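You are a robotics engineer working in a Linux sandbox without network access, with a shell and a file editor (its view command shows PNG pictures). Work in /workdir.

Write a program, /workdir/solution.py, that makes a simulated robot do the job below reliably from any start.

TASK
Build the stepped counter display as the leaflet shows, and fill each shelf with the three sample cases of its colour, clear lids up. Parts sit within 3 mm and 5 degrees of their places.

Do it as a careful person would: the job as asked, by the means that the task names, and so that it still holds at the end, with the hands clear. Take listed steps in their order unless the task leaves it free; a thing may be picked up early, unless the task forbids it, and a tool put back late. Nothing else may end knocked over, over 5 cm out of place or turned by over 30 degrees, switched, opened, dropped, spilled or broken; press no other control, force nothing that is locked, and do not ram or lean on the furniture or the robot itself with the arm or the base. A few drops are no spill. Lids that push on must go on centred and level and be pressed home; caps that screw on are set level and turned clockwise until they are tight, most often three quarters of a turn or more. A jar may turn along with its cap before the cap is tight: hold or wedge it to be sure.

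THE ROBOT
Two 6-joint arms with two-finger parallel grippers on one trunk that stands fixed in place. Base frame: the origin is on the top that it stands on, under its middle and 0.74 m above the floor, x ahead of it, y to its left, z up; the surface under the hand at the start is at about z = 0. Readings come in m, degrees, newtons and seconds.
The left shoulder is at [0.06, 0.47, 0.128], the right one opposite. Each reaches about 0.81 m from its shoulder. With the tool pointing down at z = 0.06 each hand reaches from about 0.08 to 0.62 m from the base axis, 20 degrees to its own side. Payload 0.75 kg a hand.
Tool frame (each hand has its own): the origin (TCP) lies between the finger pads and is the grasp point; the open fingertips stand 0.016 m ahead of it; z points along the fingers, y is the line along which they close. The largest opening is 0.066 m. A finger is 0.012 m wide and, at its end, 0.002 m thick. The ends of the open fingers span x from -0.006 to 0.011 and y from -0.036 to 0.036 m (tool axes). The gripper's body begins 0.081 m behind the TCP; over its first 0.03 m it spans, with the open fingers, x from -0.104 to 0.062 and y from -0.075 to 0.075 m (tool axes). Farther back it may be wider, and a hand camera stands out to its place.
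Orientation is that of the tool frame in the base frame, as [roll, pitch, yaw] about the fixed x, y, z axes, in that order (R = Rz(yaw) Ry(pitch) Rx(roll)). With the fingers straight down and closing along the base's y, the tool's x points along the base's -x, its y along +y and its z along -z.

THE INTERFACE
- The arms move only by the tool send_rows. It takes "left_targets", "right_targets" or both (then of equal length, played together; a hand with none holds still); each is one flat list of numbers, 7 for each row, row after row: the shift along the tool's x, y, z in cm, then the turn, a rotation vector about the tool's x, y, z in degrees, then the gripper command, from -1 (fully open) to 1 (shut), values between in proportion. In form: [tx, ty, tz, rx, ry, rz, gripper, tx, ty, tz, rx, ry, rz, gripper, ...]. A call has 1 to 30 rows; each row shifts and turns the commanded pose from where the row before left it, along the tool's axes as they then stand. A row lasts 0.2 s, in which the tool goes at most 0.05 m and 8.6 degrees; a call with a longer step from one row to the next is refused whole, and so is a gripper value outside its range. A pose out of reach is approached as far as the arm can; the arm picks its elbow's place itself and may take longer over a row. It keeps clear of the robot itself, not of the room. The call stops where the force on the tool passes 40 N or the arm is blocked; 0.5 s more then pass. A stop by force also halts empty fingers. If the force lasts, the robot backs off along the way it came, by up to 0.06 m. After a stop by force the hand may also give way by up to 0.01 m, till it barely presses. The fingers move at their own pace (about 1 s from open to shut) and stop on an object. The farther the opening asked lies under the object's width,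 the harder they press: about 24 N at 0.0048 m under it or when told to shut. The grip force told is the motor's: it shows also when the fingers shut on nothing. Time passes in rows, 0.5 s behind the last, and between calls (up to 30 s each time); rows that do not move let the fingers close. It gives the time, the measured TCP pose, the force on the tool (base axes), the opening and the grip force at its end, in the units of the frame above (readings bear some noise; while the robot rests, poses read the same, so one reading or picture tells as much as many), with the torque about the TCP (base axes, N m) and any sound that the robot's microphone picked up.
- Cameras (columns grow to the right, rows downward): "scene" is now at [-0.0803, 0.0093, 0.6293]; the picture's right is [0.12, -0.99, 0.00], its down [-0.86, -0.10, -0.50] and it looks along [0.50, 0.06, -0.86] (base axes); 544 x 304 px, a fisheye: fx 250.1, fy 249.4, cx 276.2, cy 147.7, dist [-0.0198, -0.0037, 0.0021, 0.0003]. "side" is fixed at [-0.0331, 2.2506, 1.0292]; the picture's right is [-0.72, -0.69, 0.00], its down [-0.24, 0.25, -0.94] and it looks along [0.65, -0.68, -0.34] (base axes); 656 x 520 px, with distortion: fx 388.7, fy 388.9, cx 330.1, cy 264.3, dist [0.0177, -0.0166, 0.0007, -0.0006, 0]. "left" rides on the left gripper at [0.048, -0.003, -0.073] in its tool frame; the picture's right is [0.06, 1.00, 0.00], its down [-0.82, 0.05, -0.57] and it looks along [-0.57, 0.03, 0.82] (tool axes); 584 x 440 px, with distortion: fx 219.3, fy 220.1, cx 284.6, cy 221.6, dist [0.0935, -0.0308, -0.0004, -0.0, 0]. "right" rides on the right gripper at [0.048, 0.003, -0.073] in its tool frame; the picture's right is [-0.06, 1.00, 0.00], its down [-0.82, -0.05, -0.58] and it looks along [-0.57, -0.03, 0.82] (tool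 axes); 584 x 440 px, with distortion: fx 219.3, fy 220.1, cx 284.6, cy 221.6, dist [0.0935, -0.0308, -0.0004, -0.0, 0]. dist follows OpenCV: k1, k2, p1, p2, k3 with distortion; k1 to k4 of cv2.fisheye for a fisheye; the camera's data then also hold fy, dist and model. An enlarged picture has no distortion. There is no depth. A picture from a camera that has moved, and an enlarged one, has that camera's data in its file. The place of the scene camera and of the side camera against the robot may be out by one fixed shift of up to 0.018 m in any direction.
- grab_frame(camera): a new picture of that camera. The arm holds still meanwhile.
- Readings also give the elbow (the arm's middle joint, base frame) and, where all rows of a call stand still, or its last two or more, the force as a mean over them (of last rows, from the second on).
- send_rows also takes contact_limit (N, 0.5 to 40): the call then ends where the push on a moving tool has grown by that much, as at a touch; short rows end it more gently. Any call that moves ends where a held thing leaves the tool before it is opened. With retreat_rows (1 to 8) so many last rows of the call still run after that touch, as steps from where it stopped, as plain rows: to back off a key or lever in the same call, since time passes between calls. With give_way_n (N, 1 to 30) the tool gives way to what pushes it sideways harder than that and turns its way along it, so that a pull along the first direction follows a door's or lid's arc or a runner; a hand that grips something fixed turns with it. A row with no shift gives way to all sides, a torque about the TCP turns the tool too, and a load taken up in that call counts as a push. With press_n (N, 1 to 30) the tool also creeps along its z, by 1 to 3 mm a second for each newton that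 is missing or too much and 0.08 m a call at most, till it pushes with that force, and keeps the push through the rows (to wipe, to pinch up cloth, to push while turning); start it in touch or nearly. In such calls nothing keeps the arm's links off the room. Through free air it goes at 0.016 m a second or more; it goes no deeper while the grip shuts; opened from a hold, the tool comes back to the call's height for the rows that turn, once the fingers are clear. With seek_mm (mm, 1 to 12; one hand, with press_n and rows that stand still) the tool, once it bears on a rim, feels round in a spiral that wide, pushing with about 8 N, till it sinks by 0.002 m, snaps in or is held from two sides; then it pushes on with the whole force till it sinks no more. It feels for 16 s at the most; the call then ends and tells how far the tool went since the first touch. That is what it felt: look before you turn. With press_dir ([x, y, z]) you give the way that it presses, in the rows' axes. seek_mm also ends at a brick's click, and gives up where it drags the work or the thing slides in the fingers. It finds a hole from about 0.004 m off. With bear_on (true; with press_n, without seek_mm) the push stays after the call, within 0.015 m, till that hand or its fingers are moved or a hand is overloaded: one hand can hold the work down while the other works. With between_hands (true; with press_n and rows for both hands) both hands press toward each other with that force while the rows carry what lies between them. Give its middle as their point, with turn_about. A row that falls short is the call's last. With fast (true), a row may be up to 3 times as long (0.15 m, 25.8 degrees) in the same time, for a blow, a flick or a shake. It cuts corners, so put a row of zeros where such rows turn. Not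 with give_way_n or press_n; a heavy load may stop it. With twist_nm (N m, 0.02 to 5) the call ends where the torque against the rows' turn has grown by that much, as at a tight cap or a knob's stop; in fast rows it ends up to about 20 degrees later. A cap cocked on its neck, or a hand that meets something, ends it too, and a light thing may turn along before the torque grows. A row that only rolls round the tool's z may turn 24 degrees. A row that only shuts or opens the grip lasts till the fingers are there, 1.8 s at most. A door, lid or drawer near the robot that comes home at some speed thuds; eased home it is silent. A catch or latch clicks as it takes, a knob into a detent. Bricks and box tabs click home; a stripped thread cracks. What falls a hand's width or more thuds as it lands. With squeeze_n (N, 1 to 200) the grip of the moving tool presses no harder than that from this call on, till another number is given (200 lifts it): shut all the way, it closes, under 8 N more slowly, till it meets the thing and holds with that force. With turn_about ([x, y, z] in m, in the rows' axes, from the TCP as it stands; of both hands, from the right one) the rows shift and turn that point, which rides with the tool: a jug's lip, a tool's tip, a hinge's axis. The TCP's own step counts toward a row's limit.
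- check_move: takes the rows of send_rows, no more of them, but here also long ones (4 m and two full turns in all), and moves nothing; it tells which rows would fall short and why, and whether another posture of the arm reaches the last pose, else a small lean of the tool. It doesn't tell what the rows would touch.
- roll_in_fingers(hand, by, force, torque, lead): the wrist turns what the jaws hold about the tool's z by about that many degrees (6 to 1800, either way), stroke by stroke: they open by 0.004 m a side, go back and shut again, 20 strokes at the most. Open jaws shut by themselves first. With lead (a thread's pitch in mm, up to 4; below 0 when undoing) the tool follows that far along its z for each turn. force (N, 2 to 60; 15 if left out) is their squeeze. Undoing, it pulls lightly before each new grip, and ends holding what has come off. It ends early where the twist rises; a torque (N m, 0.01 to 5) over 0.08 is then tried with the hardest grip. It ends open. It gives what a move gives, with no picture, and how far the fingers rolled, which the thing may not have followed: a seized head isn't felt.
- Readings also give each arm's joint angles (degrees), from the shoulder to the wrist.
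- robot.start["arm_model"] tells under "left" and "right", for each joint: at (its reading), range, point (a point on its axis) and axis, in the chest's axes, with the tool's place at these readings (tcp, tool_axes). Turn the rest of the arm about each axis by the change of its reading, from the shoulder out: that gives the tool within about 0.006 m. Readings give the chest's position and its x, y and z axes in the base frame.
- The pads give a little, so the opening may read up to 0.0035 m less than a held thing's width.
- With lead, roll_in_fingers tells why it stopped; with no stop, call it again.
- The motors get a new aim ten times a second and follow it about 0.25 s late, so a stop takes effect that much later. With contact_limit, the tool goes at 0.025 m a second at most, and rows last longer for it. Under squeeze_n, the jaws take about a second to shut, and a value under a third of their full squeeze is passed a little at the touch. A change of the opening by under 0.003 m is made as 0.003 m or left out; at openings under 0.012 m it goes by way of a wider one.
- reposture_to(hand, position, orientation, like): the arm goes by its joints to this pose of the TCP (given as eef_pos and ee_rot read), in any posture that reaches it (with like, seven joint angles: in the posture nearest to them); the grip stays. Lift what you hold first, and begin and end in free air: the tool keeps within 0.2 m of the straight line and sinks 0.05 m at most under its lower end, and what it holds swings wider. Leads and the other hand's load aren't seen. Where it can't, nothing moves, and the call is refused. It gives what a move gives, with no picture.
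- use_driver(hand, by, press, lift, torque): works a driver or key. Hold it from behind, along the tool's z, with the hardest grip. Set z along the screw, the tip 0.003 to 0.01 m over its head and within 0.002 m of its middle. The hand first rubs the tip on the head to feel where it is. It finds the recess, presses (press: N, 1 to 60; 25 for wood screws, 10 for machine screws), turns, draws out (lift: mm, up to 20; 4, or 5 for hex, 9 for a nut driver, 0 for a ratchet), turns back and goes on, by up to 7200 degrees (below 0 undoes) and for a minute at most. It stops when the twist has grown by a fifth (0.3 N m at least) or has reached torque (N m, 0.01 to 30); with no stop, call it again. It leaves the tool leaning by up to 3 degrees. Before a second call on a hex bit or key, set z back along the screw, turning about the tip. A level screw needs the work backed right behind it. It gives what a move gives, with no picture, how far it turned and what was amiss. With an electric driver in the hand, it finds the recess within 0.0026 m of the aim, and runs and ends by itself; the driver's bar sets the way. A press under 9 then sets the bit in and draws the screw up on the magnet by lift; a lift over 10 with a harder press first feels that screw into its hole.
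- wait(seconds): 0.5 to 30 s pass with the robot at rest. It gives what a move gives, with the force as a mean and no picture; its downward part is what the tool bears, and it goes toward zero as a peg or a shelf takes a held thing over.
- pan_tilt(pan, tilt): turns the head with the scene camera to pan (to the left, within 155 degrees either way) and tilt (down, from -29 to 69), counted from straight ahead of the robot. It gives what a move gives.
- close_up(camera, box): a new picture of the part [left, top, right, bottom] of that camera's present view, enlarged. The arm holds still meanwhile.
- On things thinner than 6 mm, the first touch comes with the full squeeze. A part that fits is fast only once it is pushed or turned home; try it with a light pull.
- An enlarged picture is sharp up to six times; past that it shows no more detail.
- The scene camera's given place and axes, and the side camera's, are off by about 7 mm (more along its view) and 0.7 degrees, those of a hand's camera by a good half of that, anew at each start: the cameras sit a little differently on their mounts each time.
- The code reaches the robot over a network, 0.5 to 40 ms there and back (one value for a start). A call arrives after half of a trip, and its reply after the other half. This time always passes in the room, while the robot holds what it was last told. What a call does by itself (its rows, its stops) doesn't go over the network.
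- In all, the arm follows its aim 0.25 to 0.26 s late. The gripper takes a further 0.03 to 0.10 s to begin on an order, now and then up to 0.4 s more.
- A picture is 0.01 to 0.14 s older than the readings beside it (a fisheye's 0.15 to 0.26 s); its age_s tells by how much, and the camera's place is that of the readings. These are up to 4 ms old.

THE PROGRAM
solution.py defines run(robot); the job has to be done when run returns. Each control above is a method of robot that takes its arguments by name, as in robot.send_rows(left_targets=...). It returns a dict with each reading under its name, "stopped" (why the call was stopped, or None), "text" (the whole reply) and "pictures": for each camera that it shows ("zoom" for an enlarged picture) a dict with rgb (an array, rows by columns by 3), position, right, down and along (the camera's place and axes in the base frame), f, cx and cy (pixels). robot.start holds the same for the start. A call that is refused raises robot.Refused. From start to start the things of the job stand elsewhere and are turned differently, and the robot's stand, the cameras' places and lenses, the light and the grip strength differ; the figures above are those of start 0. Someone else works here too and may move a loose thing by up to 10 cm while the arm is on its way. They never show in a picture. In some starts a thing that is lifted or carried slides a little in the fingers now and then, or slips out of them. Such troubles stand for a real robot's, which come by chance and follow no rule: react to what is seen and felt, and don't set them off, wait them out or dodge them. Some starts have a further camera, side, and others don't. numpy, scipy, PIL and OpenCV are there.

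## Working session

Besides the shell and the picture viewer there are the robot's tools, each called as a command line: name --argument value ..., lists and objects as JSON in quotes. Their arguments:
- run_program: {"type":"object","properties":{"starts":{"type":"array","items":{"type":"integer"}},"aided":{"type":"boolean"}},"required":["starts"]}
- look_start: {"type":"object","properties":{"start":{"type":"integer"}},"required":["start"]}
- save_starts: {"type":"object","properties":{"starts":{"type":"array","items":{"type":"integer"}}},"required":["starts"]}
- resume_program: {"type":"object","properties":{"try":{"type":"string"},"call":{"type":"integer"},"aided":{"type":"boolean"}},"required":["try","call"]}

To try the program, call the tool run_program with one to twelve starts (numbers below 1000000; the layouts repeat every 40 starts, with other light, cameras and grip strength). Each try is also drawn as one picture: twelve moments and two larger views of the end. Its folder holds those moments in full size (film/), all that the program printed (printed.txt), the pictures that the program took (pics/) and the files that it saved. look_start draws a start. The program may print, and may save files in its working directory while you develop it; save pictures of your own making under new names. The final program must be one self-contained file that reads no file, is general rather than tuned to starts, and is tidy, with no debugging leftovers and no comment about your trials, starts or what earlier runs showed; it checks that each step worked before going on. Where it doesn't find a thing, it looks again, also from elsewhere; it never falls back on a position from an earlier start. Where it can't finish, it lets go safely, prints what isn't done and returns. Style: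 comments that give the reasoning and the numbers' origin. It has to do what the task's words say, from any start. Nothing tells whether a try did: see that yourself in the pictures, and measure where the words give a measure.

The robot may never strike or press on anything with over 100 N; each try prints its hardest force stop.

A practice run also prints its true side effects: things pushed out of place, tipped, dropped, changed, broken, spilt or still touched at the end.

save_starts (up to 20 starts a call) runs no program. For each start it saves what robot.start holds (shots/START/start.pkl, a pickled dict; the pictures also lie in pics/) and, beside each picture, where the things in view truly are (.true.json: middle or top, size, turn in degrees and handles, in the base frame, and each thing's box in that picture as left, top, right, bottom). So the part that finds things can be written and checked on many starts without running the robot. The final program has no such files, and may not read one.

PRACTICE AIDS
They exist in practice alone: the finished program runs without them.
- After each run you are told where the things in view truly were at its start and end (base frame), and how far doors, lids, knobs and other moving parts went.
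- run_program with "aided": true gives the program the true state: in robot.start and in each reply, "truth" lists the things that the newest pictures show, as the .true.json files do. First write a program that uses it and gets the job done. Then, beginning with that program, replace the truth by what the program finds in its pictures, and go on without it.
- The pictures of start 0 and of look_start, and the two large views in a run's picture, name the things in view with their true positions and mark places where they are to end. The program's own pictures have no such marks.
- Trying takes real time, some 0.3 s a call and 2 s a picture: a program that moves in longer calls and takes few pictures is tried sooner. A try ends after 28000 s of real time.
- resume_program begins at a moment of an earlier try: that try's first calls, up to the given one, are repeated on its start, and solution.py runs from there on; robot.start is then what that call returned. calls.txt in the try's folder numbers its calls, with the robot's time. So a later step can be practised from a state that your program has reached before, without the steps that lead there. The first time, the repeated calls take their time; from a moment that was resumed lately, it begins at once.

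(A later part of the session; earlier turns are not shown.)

View /workdir/runs/076_start144/film.png

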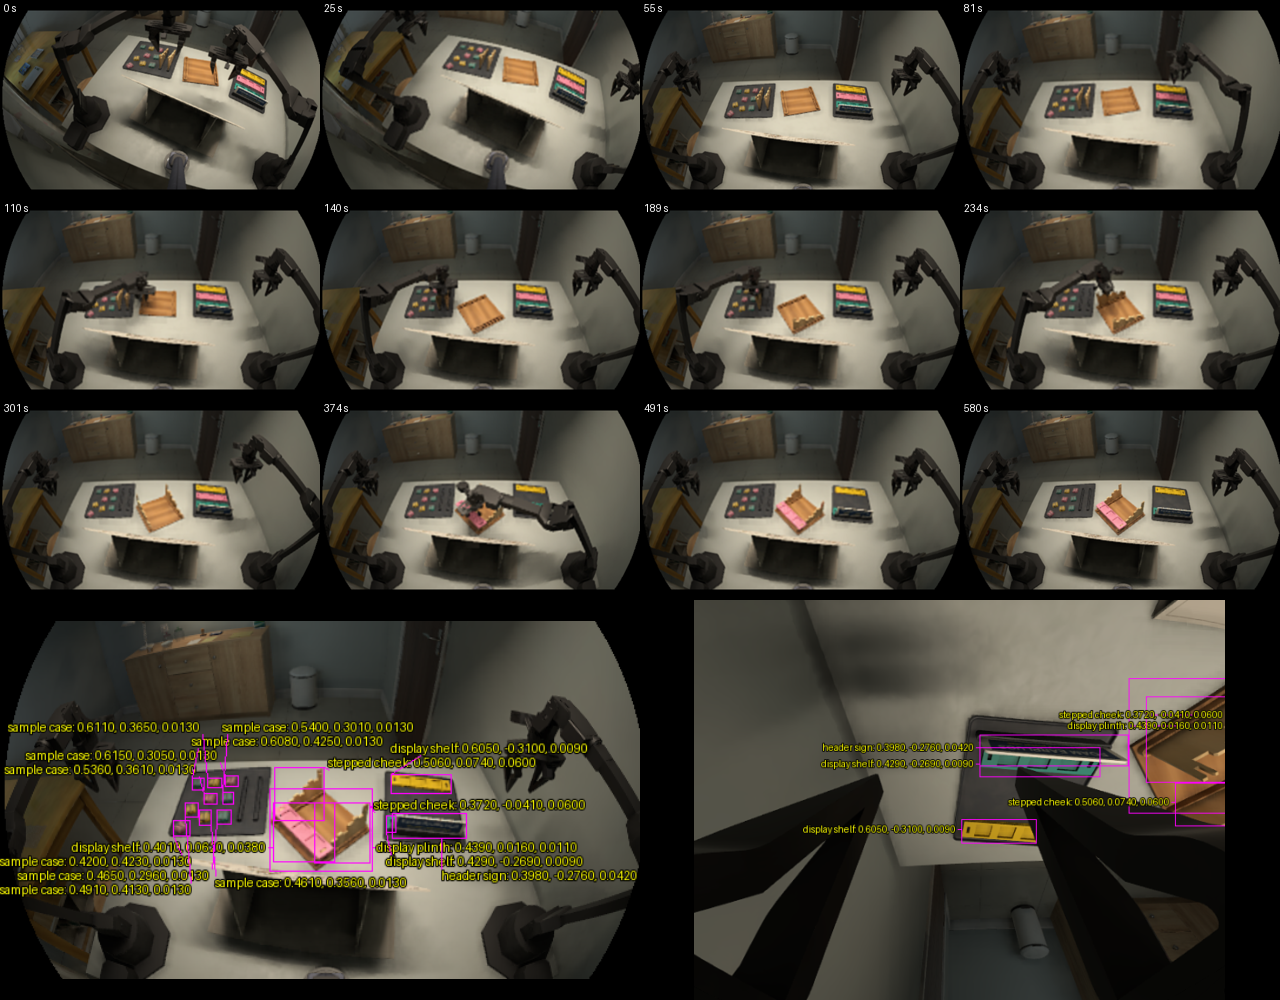

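```bash
cd /workdir; ls runs/076_start144 runs/076_start144/film; ls runs/076_start144/pics | wc -l; cat runs/076_start144/printed.txt | head -30; wc -l src/*; cat src/g_plan.py
```

```text
runs/076_start144:
calls.txt
film
film.png
pics
printed.txt
solution.py

runs/076_start144/film:
00_0s.png
01_25s.png
02_55s.png
03_81s.png
04_110s.png
05_140s.png
06_189s.png
07_234s.png
08_301s.png
09_374s.png
10_491s.png
11_580s.png
548
Trying again: the fingers missed the shelf
Trying again: no hand can bring the teal shelf to its place
Trying again: no hand can bring the teal shelf to its place
Trying again: no hand can bring the teal shelf to its place
Trying again: no hand can bring the teal shelf to its place
Trying again: no hand can bring the teal shelf to its place
Trying again: no hand can bring the teal shelf to its place
Trying again: no hand can bring the teal shelf to its place
Trying again: no hand can bring the teal shelf to its place
Trying again: no hand can bring the teal shelf to its place
Giving up: no hand can bring the teal shelf to its place
Not in place: teal shelf, yellow shelf, pink case, pink case, pink case, teal case, teal case, teal case, yellow case, yellow case, yellow case, blue header
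      0 src/__pycache__
     93 src/a_geom.py
     73 src/b_chain.py
    523 src/c_vision.py
    180 src/d_shapes.py
    262 src/e_arm.py
    446 src/f_scene.py
    289 src/g_plan.py
    293 src/h_work.py
     12 src/head.txt
    320 src/i_build.py
   2491 total
from f_scene import *


# ------------------------------------------------------------------ choosing grasps and paths

def holds(tips, headings, leans, dip=0, extra=0.03):
    """Tool poses in a thing's frame, each with a cost: later tips and larger leans are less liked.

    dip: 5 where the given heights are those of the lower corner of a leaning fingertip, which is 10 mm wide.
    """
    return [(grasp(tip + UP * dip * abs(np.sin(lean * DEG)), heading, lean), extra * rank + 0.004 * abs(lean) + 0.25 * (lean < 0))
            for (rank, tip), heading, lean in product(enumerate(tips), headings, leans)]


def tipped(shape, hold, angle):
    """A part's pose on its place when it is tipped by that angle, the way that brings the hand more upright."""
    toward = unit((hold[:3, 2] + 0.01 * hold[:3, 0]) * (1, 1, 0))
    T = from_step(np.r_[0, 0, 0, np.cross(UP, toward) * angle * DEG])
    corners = carry(T, shape.corners)
    return shifted(T, toward * ((shape.corners @ toward).max() - (corners @ toward).max()) - UP * corners[:, 2].min())


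# For each part: its width between the fingers, the openings to come in with, and the ways to hold it.
# The fingers close across faces that stay free when it is seated, near its centre of mass, and so low that it
# can slide a little and stay in them: a shelf just above the tray, a case just above a pocket's rim (5.9 mm) or,
# where that is in the way, above a tray's.
GRIPS = {
    'cheek': (6, (26,), holds([(-25, 0, 42), (-40, 0, 48), (-10, 0, 34)], (0, 180), (0, 8, 16, 24, 32))),
    'shelf': (48, (62, 57), holds([(0, 0, 0.5), (0, -15, 0.5), (0, -30, 0.5)], (90,), range(-30, 36, 5), 5)),
    'case': (35, (52, 45), holds([(0, 0, 7.5), (0, 0, 11)], (180,), range(0, 46, 5), 5, 0.35)),
    'header': (4, (24,), holds([(0, y, 52) for y in (0, -20, -40)], (90,), range(0, 46, 5))),
}
# The same for sliding: a shelf by the wall between two pockets, the plinth by a ridge. A finger that reaches down
# beside its board holds the board's edge, which makes a second width.
SLIDES = {
    'plinth': ((18.8, 24.3), (40,), holds([(x, CHEEK_Y, 13.5) for x in (0, 35, -35, 70, -70)], (0, 180), (0, 12, 24))),
    'shelf': (17.6, (30,), holds([(0, 27, 7.5)], (0, 180), (16, 24, 32, 40))),
}
# The same for a part that has fallen and cannot go to its seat as it lies. Each group of holds has the angles by which
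# the part may be tipped where it is set down, and their cost. From up to 70 degrees it comes down flat; at 90 and
# 180 it stays as it is, in a place with more room. A shelf on its back is taken near one end and turned over the other.
# In a tight spot a case is taken aslant, and may stay so in the fingers.
ON_BACK, ON_EDGE = pose((0, 0, SHELF_TOP * MM), rot('y', 180)), pose((-24 * MM, 0, SHELF_TOP / 2 * MM), rot('y', 90))
ANYWHERE = [(0, y, 0.5) for y in (0, 25, -25, 50, -50, 75, -75)]
ALL_ROUND = [(grasp((0, 0, 0), 0, lean) @ pose((0, 0, deep * MM)), cost)
             for lean in range(0, 360, 15) for deep, cost in ((4, 0), (-1, 0.2))]
RESCUES = {
    'shelf': [(48, 60, np.eye(4), holds(ANYWHERE, (90,), range(-40, 46, 10), 5), {0: 0}),
              (48, 60, ON_BACK, holds(ANYWHERE, (90,), range(-40, 46, 10), 5), {180: 0.7}),
              (48, 60, ON_BACK, holds([(0, -40, 0.5), (0, -60, 0.5)], (90,), (45, 50), 5), {70: 0}),
              (SHELF_TOP, 30, ON_EDGE, holds([(0, y, 30) for y in (27, -27, 78, -78)], (90, 270), (-20, 0, 20)), {45: 0})],
    'case': [(width, opening, flat(0, 0, 9 * MM, aslant), ALL_ROUND, {0: 0, 20: 0.1, 40: 0.2, 90: 0.6, 180: 0.85})
             for width, opening, aslant in [(35, 48, 0)] + [((35, 40, 45), 56, aslant) for aslant in (-36, -18, 18, 36)]],
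}
# The hardest poses (0: of the left hand, 1: of the right) in the plinth's frame, for its two stands. The left arm
# sets the cheeks, with the grooves pointing at it. Then the right arm sets the shelves, their length pointing at
# it, and the left arm fills them from the front.
STAND_JOBS = {
    True: [(0, grasp((-25, y, BOARD + 42), 0, 16)) for y in (-CHEEK_Y, CHEEK_Y)],
    False: [(1, grasp((STEPS[colour][0], 0, BOARD + STEPS[colour][1] + 3.5), -90, 25)) for colour in ('pink', 'yellow')]
    + [(0, grasp((STEPS['yellow'][0], y, BOARD + STEPS['yellow'][1] + 15), 180, 35)) for y in POCKETS[:2]],
}
DEPTHS = {'cheek': RIDGE - BOARD, 'shelf': 10, 'case': 6, 'header': 20 + TONGUE}  # mm from first touch to home
FLATTEST = np.cos(66 * DEG)  # at a greater lean the gripper's body meets the table
WALL = Body('wall', block_shape((-300, 900), (-700, -585), (0, 900)))


class Planner(Scene):
    def __init__(self, robot):
        super().__init__(robot)
        self.tried = []  # the hand's poses in the grasps since a part was last fitted

    def freshness(self, T):
        """A factor on a grasp's merit, so that one which has come to nothing is not made again and again."""
        return 0.6 ** sum(np.less(gap(T, other), (12, 7)).all() for other in self.tried)

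    def other(self, arm):
        return self.left if arm is self.right else self.right

    def bulky(self, arm):
        """What the whole arm has to stay well clear of. While it works, the other arm is parked."""
        return self.named('easel') + [WALL] + self.other(arm).parked.bodies

    def parts(self, but=None):
        return [thing for thing in self.things + self.strays() if thing.name != 'easel' and thing is not but]

    def ease(self, arm, T, opening, parts=None):
        """How well the arm can stand with its hand at T: 1 with room to spare, below 0 not at all."""
        ease = min(arm.slack(T) / 18, 1) if arm.chain.slack(arm.chain.joints(T)) > -6 else -1
        ease = min(ease, carry(T, arm.hand.shape.corners)[:, 2].min() / 0.012)  # over the table
        if ease > 0:
            ease = min(ease, (arm.room(T, opening, self.bulky(arm), 28) - 8) / 20)
        if ease > 0:
            ease = min(ease, (arm.room(T, opening, self.parts() if parts is None else parts, 5) - 0.5) / 4.5)
        return ease

    def choose(self, arm, thing, seat):
        """The best way for the arm to take a thing and to set it on its seat.

        Gives the merit, the hand's pose in the thing's frame, the opening, and the seat as the thing will be turned.
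        """
        _, openings, ways = GRIPS[thing.name]
        best = (0, None, None, None)
        # The fingers may touch the tray round a shelf, and anything on the last 3 mm down to a seat.
        stand, nearly = shifted(thing.T, UP * 0.003 * (thing.name == 'shelf')), shifted(seat, UP * 0.003)
        entry = shifted(seat, UP * (DEPTHS[thing.name] + 9) * MM)  # here the arm is the most stretched
        for hold, cost in sorted(ways, key=lambda way: way[1]):
            if 1 - cost <= best[0]:
                break
            set_down, last = max(((min(self.ease(arm, nearly @ turn @ hold, openings[-1], self.parts(thing)),
                                       0.2 + arm.slack(entry @ turn @ hold) / 18), turn)
                                  for turn in thing.shape.alike), key=lambda option: option[0])
            if set_down <= 0:
                continue
            for first, (rank, opening) in product(thing.shape.alike, enumerate(openings)):
                take = self.ease(arm, stand @ first @ hold, opening)
                merit = (0.7 * min(take, set_down) + 0.15 * (take + set_down)) * (1 - cost - 0.1 * rank)
                merit *= self.freshness(thing.T @ first @ hold)
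                if take > 0 and merit > best[0]:
                    best = merit, first @ hold, opening, seat @ last @ inv(first)
        return best

    def free_places(self, part):
        """Level poses that leave a part 8 mm all round, each with its distance from the middle of the tray it came from."""
        tray = self.tray_at((self.right if part.name == 'shelf' else self.left).parking[:3, 3])
        x, y, _ = part.shape.corners.max(0) / MM + 8
        ground, others = Body('ground', block_shape((-x, x), (-y, y), (1, 30))), self.parts(part) + self.named('easel')
        for at in sorted(product(np.arange(-0.36, 0.37, 0.015), repeat=2), key=norm):
            for yaw in range(0, 360 // len(part.shape.alike), 45):
                ground.local = tray.T @ flat(*at, 0, yaw)
                ground.local[2, 3] = self.floor_at(part, ground.T[:3, 3])
                if on_table(carry(ground.T, ground.shape.corners)).all() and clearance([ground], others, MM) > 0:
                    yield ground.T, norm(at)

    def best_rescue(self, part):
        """The best way to lay a fallen part down anew, if there is one: arm, hold, width, opening, place and angle."""
        takes, best, places = [], (0, None), list(self.free_places(part))
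        for arm, (width, opening, side, ways, angles) in product(self.arms, RESCUES[part.name]):
            for (way, cost), turn in product(ways, part.shape.alike):
                hold = turn @ side @ way
                taking = shifted(part.T @ hold, UP * 0.003)
                merit = -taking[2, 2] > FLATTEST and self.ease(arm, taking, opening) * self.freshness(taking) * (1 - cost)
                for angle, loss in angles.items():
                    upright = -(tipped(part.shape, hold, angle) @ hold)[2, 2]
                    if merit > 0 and upright > FLATTEST:
                        takes.append((merit * (1 - loss) * (upright - taking[2, 2]) / np.size(width),
                                      arm, hold, width, opening, angle))
        for merit, arm, hold, width, opening, angle in sorted(takes, key=lambda take: -take[0])[:40]:
            touch = shifted(tipped(part.shape, hold, angle) @ hold, UP * 0.004)
            for (place, away), turn in product(places, part.shape.alike):
                if merit * (1 - 2 * away) <= best[0]:
                    break
                ease = self.ease(arm, place @ turn @ touch, opening, self.parts(part))
                if ease > 0.3 and ease * merit * (1 - 2 * away) > best[0]:
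                    best = ease * merit * (1 - 2 * away), (arm, hold, width, opening, place @ turn, angle)
        log('rescue', round(best[0], 2), len(places), len(takes))
        return best[1]

    def load_of(self, arm):
        return (arm.held.shape, inv(arm.hand.T) @ arm.held.T) if arm.held else None

    def hover_over(self, arm, T, least=30):
        """The lowest pose over T from which the arm's unknown errors cannot bring it into touch with anything."""
        for height in np.arange(least, 121, 10) * MM:
            above = arm.chain.raised(T, T[2, 3] + height)
            if arm.room(above, arm.asked, self.parts(arm.held), 16, self.load_of(arm)) >= 16:
                break
        return above

    def lookouts(self, arm, point, distances=(0.15, 0.19)):
        """Poses, the best first, from which the hand's camera has a point of the table in view above its fingers."""
        options = []
        for heading, lean, back in product(range(0, 360, 30), (0, 15, 30), distances):
            T = grasp(np.array(point) / MM, heading, lean) @ pose((0, 0, -back))
            ease = self.ease(arm, T, arm.asked)
            if ease > 0.3 and arm.room(T, arm.asked, self.parts(), back / 4 / MM) > back / 5 / MM:
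                options.append((ease - 0.01 * lean - 2 * back - 0.003 * abs(arm.chain.joints(T)[5]), T))
        return [T for _, T in sorted(options, key=lambda option: -option[0])]

    def route(self, arm, goal):
        """Poses that lead straight up, over and down to the goal: the lowest way with 25 mm to spare, or the roomiest."""
        chain, start = arm.chain, arm.hand.T
        obstacles, load = self.parts(arm.held) + self.bulky(arm) + self.other(arm).figure.bodies, self.load_of(arm)
        options = []
        for height in max(start[2, 3], goal[2, 3]) + np.array([0, 0.02, 0.04, 0.06, 0.09, 0.12, 0.15]):
            up, down = ([chain.raised(T, z) for z in np.linspace(T[2, 3], height, int((height - T[2, 3]) / 0.05) + 2)[1:]]
                        for T in (start, goal))
            over = [chain.tool(q) for q in chain.between(chain.joints(up[-1]), chain.joints(down[-1]), 20, 10)]
            room = 25
            for T in up[1:] + over + down[1:]:
                room = arm.room(T, arm.asked, obstacles, room, load)
            options.append((room - 20 * height, up + down[::-1] + [goal]))
            if room >= 25:
                break
        return max(options, key=lambda option: option[0])[1]

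    # ---- where the plinth should stand, and how it gets there

    def plinth_room(self, T):
        """How far (mm) the plinth's board at T is from trays, easel and loose things."""
        others = [thing for thing in self.things if not thing.rides_on(self.plinth) and thing.name != 'holder']
        return clearance([Body('board', self.shapes['board'], T)], others, 12 * MM) / MM

    def reach_slack(self, T, for_cheeks):
        """How well the arms' joints do their work on the plinth at T (1: ample, 0: tight)."""
        return min(self.arms[k].chain.slack(self.arms[k].chain.joints(T @ hand)) for k, hand in STAND_JOBS[for_cheeks]) / 40

    def stand_merit(self, T, for_cheeks):
        """The same, with the arms' room beside the leaflet taken into account."""
        room = min(self.arms[k].room(T @ hand, 45, self.named('easel'), 40) for k, hand in STAND_JOBS[for_cheeks])
        return min(self.reach_slack(T, for_cheeks), (room - 8) / 32)

    def best_stand(self, for_cheeks):
        """The merit of the free pose of the plinth that best suits the arms, and that pose."""
        yaws = range(-90, -19, 10) if for_cheeks else range(110, 171, 10)
        stands = [flat(x, y, 0, yaw) for x, y, yaw in product(np.arange(0.42, 0.57, 0.01), np.arange(-0.1, 0.06, 0.01), yaws)]
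        best = (-np.inf, None)
        for merit, T in sorted(((self.reach_slack(T, for_cheeks), T) for T in stands), key=lambda stand: -stand[0]):
            if merit <= best[0]:
                break
            merit = min(merit, (self.plinth_room(T) - 4) / 8 + 0.3)
            if merit > best[0]:
                best = max(best, (min(merit, self.stand_merit(T, for_cheeks)), T), key=lambda stand: stand[0])
        return best

    def plinth_way(self, goal, turn):
        """Poses of the plinth from here to the goal, turning by so many degrees and dodging what is near."""
        start, enough = self.plinth.T, min(self.plinth_room(goal), 6)
        count = int(max(gap(start, goal)[0] / 15, abs(turn) / 10)) + 1
        dodges = sorted((np.array([x, y, 0]) * MM for x, y in product(range(0, 25, 6), range(-30, 31, 5))), key=norm)
        way = [start]
        for part in np.arange(1, count + 1) / count:
            T = flat(*(start[:2, 3] * (1 - part) + goal[:2, 3] * part), 0, yaw_of(start) + turn * part)
            best = (-np.inf, T)
            for dodge in dodges:
                room = self.plinth_room(shifted(T, dodge)) - 0.05 * norm(dodge) / MM
                best = max(best, (room, shifted(T, dodge)), key=lambda option: option[0])
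                if room > enough - 0.1:
                    break
            way.append(best[1])
        return way

    def best_stroke(self, thing, way):
        """The arm and the hold that slide a thing farthest along its way, and how many steps of it they manage."""
        _, (opening,), ways = SLIDES[thing.name]
        fixed = [other for other in self.parts() if not other.rides_on(thing)]
        riders = [Body(rider.name, rider.shape, way[0] @ inv(thing.T) @ rider.T) for rider in self.family(thing)[:-1]]
        best = (0, None, None, 0)
        for arm, (hold, cost), turn in product(self.arms, ways, thing.shape.alike):
            hands = [T @ turn @ hold for T in way]
            postures = np.array([arm.chain.joints(T) for T in hands])
            slacks = np.array([arm.chain.slack(q) for q in postures])
            fine = slacks > 6
            fine[1:] &= np.abs(np.diff(postures, axis=0)).max(1) < 40
            count = np.cumprod(fine).sum() - 1
            cost = 1 - (1 - cost) * self.freshness(hands[0]) * np.clip(slacks[0] / 20, 0, 1)
            if count - cost <= best[0] or self.ease(arm, hands[0], opening, fixed + riders) < 0.3:
                continue
            count = next((k for k in range(count) if self.ease(arm, hands[k + 1], opening, fixed) < 0.3), count)
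            if count - cost > best[0]:
                best = count - cost, arm, turn @ hold, count
        return best[1:]

    def plinth_turn(self, goal, period):
        """Which way round to turn the plinth: the one that leaves least undone, then the one with fewer strokes."""
        short = wrap(yaw_of(goal) - yaw_of(self.plinth.T), period)
        options = []
        for turn in (short, short - np.sign(short) * period):
            way, strokes, count = self.plinth_way(goal, turn), 0, 1
            while count and len(way) > 1:
                count = self.best_stroke(self.plinth, way)[2]
                way, strokes = way[count:], strokes + 1
            options.append((max(len(way), 2), strokes, abs(turn), turn))
        return min(options)[-1]

    def best_push(self, easel, far):
        """The arm, and its poses before and after, that push the easel back by so many mm with shut fingers.

        They touch the board low down, lest it tip, and at its middle, lest it turn.
        """
        best = (0, None, None, None)
        for arm, z, heading, lean in product(self.arms, (25, 50), (0, 180), range(-30, 31, 10)):
            # The board leans back by 30 degrees, and a fingertip reaches 6 mm from its middle.
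            touch = grasp((6 - z * np.tan(30 * DEG), 0, z), heading, lean)
            before, after = (easel.T @ shifted(touch, (ahead * MM, 0, 0)) for ahead in (18, -far))
            merit = min(self.ease(arm, before, 0), arm.chain.slack(arm.chain.joints(after)) / 18) * (1 - z / 200)
            if merit > best[0] and arm.room(after, 0, self.parts(), 5) >= 5:
                best = merit, arm, before, after
        return best[1:]wc: src/__pycache__: Is a directory
```

```bash
cd /workdir; awk 'NR>=370 && NR<=470' runs/076_start144/calls.txt | cut -c1-170; cat src/h_work.py
```

```text
370 437.0 s close_up
371 441.1 s wait
372 442.1 s wait
373 442.9 s send_rows
374 443.6 s send_rows
375 443.6 s close_up
376 443.6 s close_up
377 444.2 s close_up
378 444.4 s close_up
379 444.5 s close_up
380 444.8 s close_up
381 445.2 s close_up
382 445.4 s close_up
383 445.7 s close_up
384 447.0 s close_up
385 447.0 s close_up
386 447.1 s close_up
387 447.6 s close_up
388 447.8 s close_up
389 447.9 s close_up
390 448.2 s close_up
391 448.6 s close_up
392 448.8 s close_up
393 449.2 s close_up
394 450.7 s close_up
395 457.1 s wait
396 458.1 s wait
397 458.8 s send_rows
398 459.5 s send_rows
399 459.5 s close_up
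400 459.6 s close_up
401 460.2 s close_up
402 460.5 s close_up
403 460.6 s close_up
404 460.8 s close_up
405 461.1 s close_up
406 461.3 s close_up
407 461.7 s close_up
408 462.9 s close_up
409 463.0 s close_up
410 463.0 s close_up
411 463.5 s close_up
412 463.7 s close_up
413 463.9 s close_up
414 464.1 s close_up
415 464.5 s close_up
416 464.7 s close_up
417 465.0 s close_up
418 466.2 s close_up
419 471.9 s wait
420 472.9 s wait
421 473.7 s send_rows
422 474.4 s send_rows
423 474.4 s close_up
424 474.4 s close_up
425 475.1 s close_up
426 475.4 s close_up
427 475.5 s close_up
428 475.8 s close_up
429 476.3 s close_up
430 476.6 s close_up
431 477.1 s close_up
432 478.6 s close_up
433 478.7 s close_up
434 478.7 s close_up
435 479.5 s close_up
436 479.8 s close_up
437 479.9 s close_up
438 480.2 s close_up
439 480.7 s close_up
440 481.0 s close_up
441 481.4 s close_up
442 483.1 s close_up
443 489.7 s wait
444 490.7 s wait
445 491.4 s send_rows
446 492.1 s send_rows
447 492.2 s close_up
448 492.2 s close_up
449 492.9 s close_up
450 493.1 s close_up
451 493.3 s close_up
452 493.6 s close_up
453 494.1 s close_up
454 494.3 s close_up
455 494.8 s close_up
456 496.4 s close_up
457 496.5 s close_up
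458 496.5 s close_up
459 497.1 s close_up
460 497.4 s close_up
461 497.6 s close_up
462 497.9 s close_up
463 498.4 s close_up
464 498.7 s close_up
465 499.1 s close_up
466 500.9 s close_up
467 507.6 s wait
468 508.6 s wait
469 509.3 s send_rows
470 510.1 s send_rows
from g_plan import *


# ------------------------------------------------------------------ looking with the hands, taking and moving

class Worker(Planner):
    def wake(self):
        for arm in self.arms:
            arm.reposture(shifted(arm.reading.T, UP * max(0.01, 0.24 - arm.reading.T[2, 3])))
            arm.follow([arm.parking])
        for arm in self.arms:
            self.find_fingers(arm)

    def travel(self, arm, goal):
        for mover, T in ((self.other(arm), self.other(arm).parking), (arm, goal)):
            if mover is arm or mover.at_work:
                way = self.route(mover, T)
                mover.bias.rest = 0
                mover.follow(way, step_mm=30)

    def park(self):
        for arm in self.arms:
            if arm.at_work:
                self.travel(arm, arm.parking)

    def tray_at(self, point):
        """The nearest tray; it serves as a landmark, for which the plinth can stand in."""
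        return min(self.named('tray') or [self.plinth], key=lambda tray: norm(tray.T[:3, 3] - point))

    def sight_in(self, arm, attempt):
        """A hand's first look is at the many parts on a tray, as its bias may be as much as 3 cm."""
        tray = self.tray_at(arm.parking[:3, 3])
        lookouts = self.lookouts(arm, tray.T[:3, 3]) or [arm.parking]
        self.travel(arm, lookouts[3 * attempt % len(lookouts)])
        self.look(arm, tray, True)

    def look(self, arm, target, first=False, site=None):
        """Measures the hand, and what it holds, against the target and the things round it.

        first: the hand has come a long way, so its bias is known only roughly. site: points to enlarge. On
        the display the scene camera enlarges them too: it sees them from the side, which the hand's cannot.
        """
        arm.note(self.robot.wait(seconds=0.5))
        blockers = self.blockers()
        held = [arm.held] if arm.held else []
        reach = target.shape.radius + (0.15 if first else 0.05)
        around = [thing for thing in self.things if (thing.colour or thing.name == 'tray') and not thing.rides_on(arm.hand)
                  and gap(thing.T, target.T)[0] * MM < reach + max(thing.shape.radius, 0.08)]
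        own, others = [self.hand_view(arm)], []
        found = []  # DBG
        if site is not None:
            if target.rides_on(self.plinth):
                others.append(self.scene_view(site, least=90))
                around = [thing for thing in around if thing.rides_on(self.plinth)]
            own.append(self.hand_view(arm, site))
        free = {thing: self.settle(thing) for thing in around}
        free[arm.hand] = arm.bias.doubt(arm.reading.T) if first else spread(2, 0.8)
        unsure = [thing for thing in around if thing.askew]
        sure = [thing for thing in around if not thing.askew]
        group = [target] + [thing for thing in sure if thing.rides_on(target) or target.name == 'tray']

        def hunt(node, doubt, *sights, good=0.0, wider=1.0):
            """Hunts for one pose; up to twice more, ever wider, while what is found is not good."""
            for _ in range(3):
                fit = Fit([(view, bodies) for views, bodies in sights for view in views], {node: doubt}, blockers).hunt()
                found.append(fit.results)  # DBG
                if fit.refine().quality() >= good:
                    return
                doubt = doubt * wider

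        def fit_all():
            return Fit([(view, around + held) for view in own + others], free, blockers).refine()

        if others:
            hunt(self.plinth, spread((4, 4, 0.2), (0.05, 0.05, 1.5)), (others, sure))
        if held:
            # A held thing can slide along the pads and turn between them, but no more.
            arm.pads.local = from_step(to_step(arm.pads.local) * (1, 0, 1, 0, 1, 0))
            free[arm.pads] = spread((3, 0.25, 3), (0.4, 4, 0.4))
            hunt(arm.pads, free[arm.pads], (own, held), good=CLEAR[arm.held.name] + 0.1, wider=(2, 1, 2, 1, 2, 1))
        hunt(arm.hand, free[arm.hand], (own[:1], sure), (others, held), good=0.5, wider=1.5)
        for thing in unsure:
            hunt(thing, free[thing], (own + others, [thing]))
        fit = fit_all()
        if fit.quality(*group) < CLEAR[target.name] + 0.05 and target.parent is None:
            hunt(target, spread((8, 8, 0.2), (0.05, 0.05, 6)), (own + others, group))
            fit = fit_all()
        log(f'look {arm.name} {target.name} q{fit.quality(*group):.2f} all{fit.quality():.2f}', found,
            f'held{fit.quality(arm.held):.2f}' if arm.held else '', 'by',
            show(inv(arm.bias.true(arm.reading.T)) @ arm.hand.T), show(arm.pads.local @ pose(-TIP)) if arm.held else '')
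        self.last_fit = fit  # DBG
        for bodies in [group] + [held] * len(held):
            if fit.quality(*bodies) < CLEAR[bodies[0].name]:
                raise Lost(bodies[0])
        log('  lid', round(self.lid_merit(target, own[-1:] + others), 2)) if target.name == 'case' else 0  # DBG
        if self.lid_merit(target, own[-1:] + others) < 0.5:
            raise Lost(target)
        arm.remember_bias()
        return fit

    def come_to(self, arm, thing, hold, opening):
        """Brings the open fingers round a thing."""
        def look(first):
            small = thing.name == 'case' or thing.askew
            self.look(arm, thing, first, carry(thing.T, 1.5 * thing.shape.corners) if small else None)

        arm.asked = opening
        # From low down the camera sees little of the plinth but one straight ridge, which leaves the pose open.
        self.travel(arm, self.hover_over(arm, thing.T @ hold, 100 if thing is self.plinth else 30))
        look(True)
        above = carry(thing.T, thing.shape.corners)[:, 2].max() - carry(thing.T @ hold, TIP)[2]
        across = (thing.T @ hold)[:3, 1]
        up = unit(UP - across * across[2])  # along the pads, also where the thing lies tilted
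        near = shifted(thing.T @ hold, up * (min(above, 0.012) + 0.012))
        arm.descend(near)
        arm.steer(near, 1.5, 1.0)
        look(False)
        arm.steer(shifted(thing.T @ hold, up * 0.008), 1.0, 1.5, 3)
        arm.steer(thing.T @ hold, 1.0, 2.5, 3)
        if thing.name in ('shelf', 'plinth'):  # they are so low that each millimetre of the hold counts
            self.lower(arm, thing.T @ hold, 2)
        log('at', thing.name, show(inv(thing.T @ hold) @ arm.hand.T))

    def take(self, arm, thing, hold, opening, width):
        self.tried.append(thing.T @ hold)
        self.come_to(arm, thing, hold, opening)
        if gap(arm.hand.T, thing.T @ hold)[0] > 5:
            raise Trouble(f'the fingers do not get round the {thing.name}')
        arm.grip(0)
        log('opening', arm.opening)
        arm.width = next(filter(arm.feels, np.ravel(width)), None)
        if not arm.width:
            arm.grip(opening)
            raise Trouble(f'the fingers missed the {thing.name}')

    def slide(self, thing, way):
        """Slides a thing along its way as far as one hold allows."""
        arm, hold, count = self.best_stroke(thing, way)
        if not count:
            raise Trouble(f'no hand can slide the {thing.name}')
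        log('stroke', arm.name, show(hold), count, len(way) - 1)
        width, (opening,), _ = SLIDES[thing.name]
        self.take(arm, thing, hold, opening, width)
        lead = np.zeros(6)
        try:
            for first in range(1, count + 1, 2):
                hands = [T @ hold for T in way[first:count + 1][:2]]
                arm.follow(hands, lead, step_mm=8)
                # The soft joints trail under the friction; the next move leads by as much.
                lead = (lead + 0.7 * (arm.joints_for(hands[-1]) - arm.motors.joints(arm.reading.T))).clip(-4, 4)
                log('  drag', show(inv(hands[-1]) @ arm.hand.T), lead.round(1), arm.opening)
        finally:
            arm.relax()
            thing.local = arm.hand.T @ inv(hold)
            thing.local = self.levelled(thing)
            arm.grip(opening)
            arm.rise(30)
        self.park()
        self.views = []
        if not self.refind(thing, 0.02):
            raise Lost(thing)

    def fetch(self, arm, thing, hold, opening, width):
        self.take(arm, thing, hold, opening, width)
        # The pads have centred the thing and set it square to them; along them it stays as it stood.
        seen = to_step(inv(thing.T @ hold) @ arm.hand.T) * (1, 0, 1, 0, 1, 0)
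        arm.origin, arm.pads.local = (thing.T, thing.parent), pose(TIP)
        thing.put(arm.hand.T @ inv(hold @ from_step(seen)), arm.pads)
        arm.held = thing
        arm.rise(35)
        log('lifted', arm.opening, show(thing.T))

    def lower(self, arm, aim, depth):
        """Lowers the held part, or the empty hand, till it is at the aim or rests on something, which it can from depth on."""
        part, stalled = arm.held or arm.hand, 0
        height = (part.T[2, 3] - aim[2, 3]) / MM
        track = []  # DBG
        # The shoulder sticks and slips: the hand may stand still for 4 mm of command, after a rise for 18. On a
        # part that rests, 7 mm push with 3 N.
        while stalled < 7 and height > 0.8:
            miss = (aim[:3, 3] - part.T[:3, 3]) * (1, 1, 0) / MM
            arm.push(0.7 * unit(miss) * max(norm(miss) - 0.3, 0) * (stalled < 4) - 2 * UP)
            sunk = height - (part.T[2, 3] - aim[2, 3]) / MM
            height -= sunk
            stalled = max(0, stalled + (1.8 if height < depth + 2 else 0.5) - sunk)
            track.append(show(inv(aim) @ part.T)[:3])  # DBG
        log('  lower', *track[-7:])

    def insert(self, arm, base, seat):
        """Sets the held part on its seat, given in the frame of the base."""
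        part, depth = arm.held, DEPTHS[arm.held.name]
        # A shelf's seat is 2 mm from the riser behind it, so it keeps off till it is lower than the riser's top.
        aside = 5 * (part.name == 'shelf')
        # A cheek is only 0.8 mm shorter than its groove. Its tall end dips in first, well inside, and is drawn
        # against the groove's end; that brings the other end over its place.
        tilt, inside, dip = (-3, 3.5, 4.5) if part.name == 'cheek' else (0, 0, 0)

        def aim(height=0, along=0, tilt=0):
            return shifted(base.T @ seat @ pose((along * MM, 0, 0), rot('y', tilt)), UP * height * MM)

        def hand_for(T):
            return T @ inv(part.T) @ arm.hand.T

        def look(first=False):
            self.look(arm, base, first, np.r_[carry(aim(), part.shape.corners), carry(part.T, part.shape.corners)])
            log('  seen', show(inv(aim()) @ part.T))

        def entry(height):
            return shifted(aim(depth + dip + height, inside, tilt), base.T[:3, 0] * aside * MM * (height > 6))

        self.travel(arm, self.hover_over(arm, hand_for(shifted(entry(9), -UP * (depth + 9) * MM))))
        look(True)
        for attempt in range(10):
            if self.ease(arm, hand_for(aim()), arm.width, []) < -0.3:
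                raise BadHold(f'the {part.name} has turned too far in the fingers')
            arm.descend(hand_for(entry(9)))
            arm.steer(entry(9), 1.5, 0.5, 4, body=part)
            look()
            arm.steer(entry(6), 0.5, 0.6, 4, body=part, upright=0.15)
            if tilt:
                self.lower(arm, aim(6, inside, tilt), depth + dip - 6)
                arm.push(-aim()[:3, 0] * (inside + 3), 2)
                corner = aim() @ pose((-86 * MM, 0, 0))
                arm.line(corner @ pose(turn=rot('y', -tilt)) @ inv(corner) @ arm.command, 1.5)
                log('  hooked', show(inv(aim()) @ part.T))
            self.lower(arm, aim(0, tilt / 3), depth)
            look()
            height = (carry(part.T, part.shape.corners) - carry(aim(), part.shape.corners))[:, 2] / MM
            # The fingers may rest on the rim, and then the part is never nearer than this; it drops the rest of the way.
            if height.max() < min(depth - 3, 7) + 0.6 * min(attempt, 3):
                return
            arm.rise(max(depth + dip + 12 - height.min(), 10))
            if height.min() > depth + dip + 8:
                raise BadHold(f'something lies under the {part.name}')
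        raise BadHold(f'the {part.name} does not go in')

    def let_go(self, arm, T, base):
        """Leaves the held part, which should come to rest at T, on the base (None: on the table or a tray)."""
        part = arm.held
        arm.relax()
        arm.grip(GRIPS[part.name][1][-1])
        part.put(T, base)
        part.seat = arm.held = None
        arm.rise(25)

    def put_back(self, arm):
        """Sets the held part down where it was taken: by sight if that works, else by feel."""
        part, (T, base) = arm.held, arm.origin
        landmark = base or self.tray_at(T[:3, 3])
        try:
            self.insert(arm, landmark, inv(landmark.T) @ T)
        except Trouble:
            self.travel(arm, self.hover_over(arm, T @ inv(part.T) @ arm.hand.T, 50))
            with suppress(Trouble):  # a stop by force: the part rests on something
                arm.steer(shifted(T, UP * 0.045), 0.7, 0.7, 4, body=part)
                self.lower(arm, T, 25)
        self.let_go(arm, T, base)

    def lay_down(self, arm, hold, opening, place, angle):
        """Sets a fallen part down on a free place, tipped by that angle, and lets it come down from there."""
        part = arm.held
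        touch = place @ tipped(part.shape, hold, angle)
        self.travel(arm, self.hover_over(arm, touch @ inv(part.T) @ arm.hand.T))
        arm.steer(shifted(touch, UP * 0.02), 2, 2, body=part)
        self.lower(arm, touch, 15)
        log('touch', show(inv(touch) @ part.T), arm.opening)
        if 45 < angle < 90:
            # With its far end on the ground, the shelf turns between the pads while the hand sinks along its arc.
            pinch = pose(TIP - (0, 0, 0.004))
            arm.follow([pose((place @ tipped(part.shape, hold, left) @ hold @ pinch)[:3, 3],
                             (place @ tipped(part.shape, hold, angle + 0.4 * (angle - left)) @ hold)[:3, :3]) @ inv(pinch)
                        for left in np.linspace(angle, 4, 12)], step_mm=8)
            log('laid', arm.opening)
        arm.relax()
        arm.grip(opening)
        part.put(place @ tipped(part.shape, hold, angle * (angle >= 90)), self.tray_at(place[:3, 3]))
        arm.held = None
        arm.follow([arm.hand.T @ pose((0, 0, -0.025))], step_mm=7)

    def inspect(self, arm, part, base, seat, first=False):
        """Looks closely at a part on the display; if it sits on its seat, that is noted."""
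        self.look(arm, part, first, carry(part.T, part.shape.corners))
        seat = min((seat @ turn for turn in part.shape.alike), key=lambda T: gap(base.T @ T, part.T)[1])
        miss = (carry(inv(base.T @ seat) @ part.T, part.shape.middle) - part.shape.middle) / MM
        turn = gap(base.T @ seat, part.T)[1]
        log('PLACED', part.name, part.colour, miss.round(1), round(turn, 1))
        # A part is either in its recess, with a millimetre's play, or on the rim, 6 mm or more higher. It cannot be
        # lower than its seat; a fit that says so has slipped.
        if norm(miss[:2]) < 10:
            part.put(shifted(part.T, UP * max(-miss[2], 0) * MM), base)
        if norm(miss[:2]) < 3.5 and miss[2] < 2.3 and turn < 3.5:
            part.seat = part.local = seat
        return part.seat is not None
```

```bash
cd /workdir; cat src/i_build.py
```

```text
from h_work import *


# ------------------------------------------------------------------ the job

class Builder(Worker):
    def __init__(self, robot):
        super().__init__(robot)
        self.easel_start, self.stand = None, None
        self.troubles = 0  # since a part was last fitted
        self.carrying = None  # the base and the seat for the part that a hand holds

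    def places(self):
        """The places that are still empty, in the leaflet's order: kind of part, what it sits on, and where."""
        wanted = [('cheek', 'wood', self.plinth, (0, y, BOARD)) for y in (-CHEEK_Y, CHEEK_Y)]
        wanted += [('shelf', colour, self.plinth, (x, 0, BOARD + tread)) for colour, (x, tread) in STEPS.items()]
        for colour in STEPS:
            shelf = next(iter(self.named('shelf', colour)), None)
            wanted += [('case', colour, shelf, (0, y, POCKET_FLOOR)) for y in POCKETS]
        wanted += [('header', 'blue', self.plinth, (FORK_X, 0, BOARD + FORK_FLOOR - TONGUE))]
        return [(name, colour, base, pose(np.array(at) * MM)) for name, colour, base, at in wanted
                if not any(part.parent is base and part.seat is not None and norm(part.seat[:3, 3] / MM - at) < 1
                           for part in self.named(name, colour))]

    def make_room(self):
        """Where the leaflet leaves the arms too little room, it is pushed back by 35 mm, well within 5 cm."""
        for easel in self.named('easel'):
            if self.easel_start is None:
                if min(self.best_stand(for_cheeks)[0] for for_cheeks in (True, False)) > 0.1:
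                    return
                self.easel_start = easel.T
            for _ in range(3):
                left = 35 - gap(self.easel_start, easel.T)[0]
                log('easel', show(inv(self.easel_start) @ easel.T))
                if left < 7:
                    return
                arm, before, after = self.best_push(easel, min(left, 22))
                if arm is None:
                    return
                arm.asked = 0
                self.travel(arm, self.hover_over(arm, before, 60))
                arm.steer(shifted(before, UP * 0.02), 2, 2)
                arm.steer(before, 2, 2, 3)
                arm.follow([after], step_mm=4)
                arm.steer(after, 2, 3, 3)
                log('pushed', show(inv(after) @ arm.hand.T))
                arm.follow([before, shifted(before, UP * 0.04)], step_mm=10)
                easel.local = shifted(easel.T, -easel.T[:3, 0] * min(left, 22) * MM)
                self.park()
                self.views = []
                if not self.refind(easel, 0.025):
                    raise Lost(easel)

    def stand_plinth(self, for_cheeks):
        """Slides and turns the plinth to where both arms can work on it."""
        plinth = self.plinth
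        merit, goal = self.best_stand(for_cheeks)
        bare = len(self.family(plinth)) == 1
        turn = self.plinth_turn(goal, 180 if bare else 360)
        log('stand', round(merit, 2), show(goal), turn)
        for _ in range(6):
            now = flat(*plinth.T[:3, 3], yaw_of(goal) - turn)
            if abs(turn) < 12 and self.stand_merit(now, for_cheeks) > min(merit - 0.08, 0.45) or max(gap(now, goal)) < 3:
                break
            way = self.plinth_way(goal, turn)
            if not self.best_stroke(plinth, way)[2]:
                break
            self.slide(plinth, way)
            rest = turn - wrap(yaw_of(plinth.T) - yaw_of(way[0]) - turn / 2) - turn / 2
            turn = rest + wrap(yaw_of(goal) - yaw_of(plinth.T) - rest, 180 if bare else 360)
            log('  now', show(plinth.T), turn)
        if bare:
            plinth.local = min((plinth.T @ half for half in plinth.shape.alike), key=lambda T: gap(T, goal)[1])
        self.stand = for_cheeks

    def pull_near(self, shelf):
        """Slides a far shelf sideways toward the robot, by 72 mm at most; tells whether there was room and reach for it."""
        toward = -shelf.T[:3, 0] * np.sign(shelf.T[0, 0])
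        others = [thing for thing in self.parts(shelf) if thing.name != 'tray']
        way = [shelf.T]
        while len(way) < 7 and norm(self.right.chain.shoulder - way[-1][:3, 3]) > 0.53:
            ghost = Body('shelf', shelf.shape, shifted(way[-1], toward * 0.012))
            if clearance([ghost], others, 0.02) < 0.018:
                break
            way.append(ghost.T)
        if self.best_stroke(shelf, way)[2] < 2:
            return False
        self.slide(shelf, way)
        return True

    def look_out(self, point, distances, attempt):
        """Takes a free hand to where its camera sees the point, from another side at each attempt; gives its arm."""
        for arm in sorted(self.arms, key=lambda arm: norm(arm.chain.shoulder - point)):
            lookouts = [] if arm.held else self.lookouts(arm, point, distances)
            if lookouts:
                self.travel(arm, lookouts[5 * attempt % len(lookouts)])
                return arm

    def second_look(self, part, base, seat):
        """Inspects a doubted part once more; tells whether it sits on its seat after all."""
        arm = self.look_out(part.T[:3, 3], (0.07, 0.1, 0.15), self.troubles)
        return arm and self.inspect(arm, part, base, seat, True)

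    def locate(self, last):
        """Looks closely for a missing part, as it may lie tilted or on the display: where its colour shows, and where it was."""
        def around(T, by):
            return np.concatenate([carry(T, last.shape.corners) + shift for shift in product((-by, by), (-by, by), (0,))])

        last.local = self.resting(last)
        part = Body(last.name, last.shape, last.T, colour=last.colour)
        guesses = self.missing(part) and (self.sight_fallen(part, self.scene_view(around(last.T, 0.09)))
                                          or self.sight_fallen(part, self.wide_view())) or [last.T]
        log('sighted', show(inv(last.T) @ guesses[0]), show(guesses[0]))
        if part.name == 'shelf':  # its patch cannot be mistaken, and the hands have to keep off it
            last.local = guesses[0]
        # On the shelf of its own colour a case makes no patch, so later attempts look there too.
        spots = [last.T, guesses[0]] + [shelf.T @ flat(0, y * MM, SHELF_TOP * MM, 0) for y in POCKETS
                                        for shelf in self.named('shelf', part.colour) if part.name == 'case']
        spots = [guesses[0]] + [spots[(2 * self.troubles - back) % len(spots)] for back in (2, 1)]
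        for attempt, rest in enumerate(spots, self.troubles - 1):
            arm = self.missing(part) and self.look_out(carry(rest, part.shape.middle), (0.11, 0.15, 0.19), attempt)
            if not arm:
                break
            under = min([self.plinth, self.tray_at(rest[:3, 3])],
                        key=lambda thing: gap(thing.T, rest)[0] * MM - thing.shape.radius)
            with suppress(Lost):
                self.look(arm, under, True)
                views = [self.hand_view(arm, around(rest, 0.04)), self.scene_view(around(rest, 0.04))]
                quality = self.match_fallen(part, rest, guesses[:8], views)
                log('fallen', part.name, round(quality, 2), show(inv(rest) @ part.T), show(part.T))
                if quality > CLEAR[part.name] + 0.05:
                    # What stands in a holder has to be gripped upright; aslant it would wedge and lift the tray.
                    in_holder = part.name in HOLDERS and under is not self.plinth
                    level = max(gap(part.T, self.levelled(part))) < (10 if in_holder else 2)
                    part.put(self.levelled(part) if level else part.T, None if level else under)
                    self.things.append(part)
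                    self.fallen = None if last is self.fallen else self.fallen
                    break
        self.park()

    def rescue(self, part):
        """Lays a part down anew if that can be done; the job then goes on with a fresh look at it."""
        plan = part.name in RESCUES and self.best_rescue(part)
        if plan:
            arm, hold, width, opening, place, angle = plan
            log('RESCUE', arm.name, show(hold), width, show(place), angle)
            self.carrying = None
            self.fetch(arm, part, hold, opening, width)
            self.lay_down(arm, hold, opening, place, angle)
            self.lose(part)
            raise Trouble(f'the {part.colour} {part.name} had to be laid down anew')

    def pick(self, name, colour, seat):
        """Of the loose parts of this kind and the two arms, the pair that does best: arm, part and way."""
        parts = [part for part in self.named(name, colour) if part.seat is None]
        if not parts or self.strays():  # a lost part may lie in the way
            self.search(name, colour)
            parts = [part for part in self.named(name, colour) if part.seat is None]
        # What lies askew on the display is in the way of the others.
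        parts = [part for part in parts if part.askew] or parts
        options = []
        for part in parts:
            for arm in sorted(self.arms, key=lambda arm: norm(arm.chain.shoulder - part.T[:3, 3])):
                options.append((arm, part, self.choose(arm, part, seat)))
                if options[-1][2][0] > 0.15:
                    break
        return max(options, key=lambda option: option[2][0])

    def fill(self, name, colour, base, seat):
        """Does one step toward filling this place."""
        arm = next((arm for arm in self.arms if arm.held), None)
        if arm is None:
            arm, part, (merit, hold, opening, T) = self.pick(name, colour, base.T @ seat)
            turned = merit and inv(base.T) @ T
            log('FILL', name, colour, show(seat)[:3], arm.name, round(merit, 2), show(part.T), hold is not None and show(hold))
            # The far shelf is at the end of the arm's reach, where it steers poorly.
            if name == 'shelf' and not part.askew and (not merit or arm.chain.joints(part.T @ hold)[2] < 38):
                if self.pull_near(part):
                    return
            if part.askew and gap(part.T, base.T @ seat)[0] < 25 and self.second_look(part, base, seat):
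                return
            if merit < 0.1 * part.askew + 1e-6:
                self.rescue(part)
            if not merit:
                self.stand = None
                raise Trouble(f'no hand can bring the {colour} {name} to its place')
            self.carrying = base, turned
            self.fetch(arm, part, hold, opening, GRIPS[name][0])
        part, (base, seat) = arm.held, self.carrying
        self.insert(arm, base, seat)
        self.let_go(arm, base.T @ seat, base)
        self.inspect(arm, part, base, seat)

    def search(self, name, colour):
        """Looks for a missing part with the scene camera, then with the hands' cameras from above."""
        count = len(self.named(name, colour)) + 1
        if not self.troubles:  # after a trouble it has just looked
            self.park()
            self.survey()
        for x, y in product((0.4, 0.55, 0.27), (0, 0.3, -0.3)):
            arm = len(self.named(name, colour)) < count and self.look_out((x, y, 0), (0.15, 0.19), self.troubles)
            if arm:
                arm.note(self.robot.wait(seconds=0.5))
                self.views = [self.hand_view(arm)]
                self.find_new(name, colour, count, self.views[0])
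        if len(self.named(name, colour)) < count:
            raise Trouble(f'the {colour} {name} is nowhere to be seen')

    def step(self):
        """Does the next piece of the job; tells whether there was one."""
        for arm in self.arms:
            if not arm.bias.looks:
                self.sight_in(arm, self.troubles)
        if not self.places():
            self.park()
            self.survey()
        if not self.places():
            return False
        name, colour, base, seat = self.places()[0]
        # The plinth is not slid while a part is in a hand or may lie loose on it.
        busy = any(arm.held for arm in self.arms) or self.strays() or self.stand is not None and any(t.askew for t in self.things)
        if name in ('cheek', 'shelf') and self.stand != (name == 'cheek') and not busy:
            self.park()
            self.survey()
            self.make_room()
            self.stand_plinth(name == 'cheek')
        else:
            self.fill(name, colour, base, seat)
        return True

    def lose(self, part):
        self.forget(part)
        if part.parent:
            self.fallen = part
        part.put(part.T)

    def clear_hands(self, put_back):
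        """Takes both hands away from the work. A part that is still held stays so, or is put back."""
        for arm in self.arms:
            arm.note(self.robot.wait(seconds=0.5))
            if arm.held and not arm.feels(arm.width):
                self.lose(arm.held)
                arm.held = None
            if not arm.held and arm.asked < arm.opening - 2:
                arm.grip(min(arm.opening + 10, OPEN))
            if arm.at_work:
                arm.rise(40)
            if arm.held and put_back:
                self.put_back(arm)
        self.park()
        for arm in self.arms:
            if not arm.held:
                arm.grip(OPEN)

    def recover(self, trouble):
        """Gets the hands clear and finds out how things lie now."""
        # A part that lies askew may have been misjudged or bumped.
        lost = trouble.thing if isinstance(trouble, Lost) else next((part for part in self.things if part.askew), None)
        gone = lost and lost.name in GRIPPED and lost.seat is None and not any(arm.held is lost for arm in self.arms)
        if gone:
            self.lose(lost)
        self.clear_hands(isinstance(trouble, BadHold) or self.troubles > 3 or not self.carrying)
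        self.verify()
        # The search from afar takes all parts to stand level on the table or a tray. So it comes second for one
        # that has fallen. Nor is it believed where it finds a part just where the hand saw none, unless that is
        # a thin one in its holder, which the hand sees edge-on.
        if self.fallen:
            self.locate(self.fallen)
        self.find_parts()
        if gone and lost is not self.fallen and (lost.name not in HOLDERS or self.missing(lost)):
            for twin in self.named(lost.name, lost.colour):
                if twin.parent is None and gap(twin.T, lost.T)[0] < 8:
                    self.forget(twin)
            self.locate(lost)
        self.check_display()

    def build(self):
        self.wake()
        self.first_survey()
        trouble, fewest = None, len(self.places())
        while self.troubles < 10:
            self.checkpoint()  # DBG
            try:
                if trouble:
                    self.recover(trouble)
                    trouble = None
                if not self.step():
                    return
            except (Trouble, ValueError) as new:  # ValueError: a fit that has broken down
                log('TROUBLE', new)
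                print('Trying again:', new)
                trouble, self.troubles = new, self.troubles + 1
            if len(self.places()) < fewest:
                self.troubles, self.tried, fewest = 0, [], len(self.places())
        raise trouble

    def checkpoint(self):
        pass

    def finish(self):
        """Sets down what a hand still holds and gets both clear; tells what is not done."""
        for _ in range(3):
            try:
                self.clear_hands(True)
                break
            except Exception as trouble:
                print('While letting go:', trouble)
        if not self.named('plinth'):
            return ['everything']
        return [f'{colour} {name}' for name, colour, _, _ in self.places()]


def run(robot):
    builder = Builder(robot)
    try:
        builder.build()
    except Exception as trouble:  # whatever it is, the hands still have to let go
        print('Giving up:', trouble)
    undone = builder.finish()
    print('Not in place: ' + ', '.join(undone) if undone else 'The display is built and filled.')
```

```bash
cd /workdir; awk 'NR>=325 && NR<=372' runs/076_start144/calls.txt | cut -c1-170 | tr '\n' ';'; echo; ls runs/076_start144/pics | awk -F_ '$1>=325 && $1<=375' | grep png | tr '\n' ' '
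```

```text
325 384.9 s close_up;326 384.9 s close_up;327 386.4 s send_rows;328 387.3 s send_rows;329 389.4 s send_rows;330 390.4 s wait;331 390.4 s close_up;332 390.5 s close_up;333 390.5 s close_up;334 398.1 s send_rows;335 400.1 s send_rows;336 401.1 s wait;337 401.1 s close_up;338 403.3 s send_rows;339 404.3 s wait;340 404.3 s close_up;341 407.2 s send_rows;342 408.1 s send_rows;343 408.8 s send_rows;344 409.5 s send_rows;345 410.2 s send_rows;346 411.0 s send_rows;347 411.7 s send_rows;348 412.4 s send_rows;349 413.1 s send_rows;350 413.9 s send_rows;351 414.6 s send_rows;352 416.1 s send_rows;353 418.3 s send_rows;354 419.3 s wait;355 420.3 s wait;356 423.2 s send_rows;357 429.8 s send_rows;358 431.3 s send_rows;359 432.2 s send_rows;360 433.1 s send_rows;361 433.1 s close_up;362 433.2 s close_up;363 433.9 s close_up;364 434.1 s close_up;365 434.2 s close_up;366 434.5 s close_up;367 435.0 s close_up;368 435.2 s close_up;369 435.6 s close_up;370 437.0 s close_up;371 441.1 s wait;372 442.1 s wait;
335_zoom.png 336_zoom.png 337_zoom.png 341_zoom.png 342_zoom.png 343_zoom.png 361_zoom.png 362_zoom.png 363_zoom.png 368_zoom.png 369_zoom.png 370_zoom.png 375_zoom.png 
```

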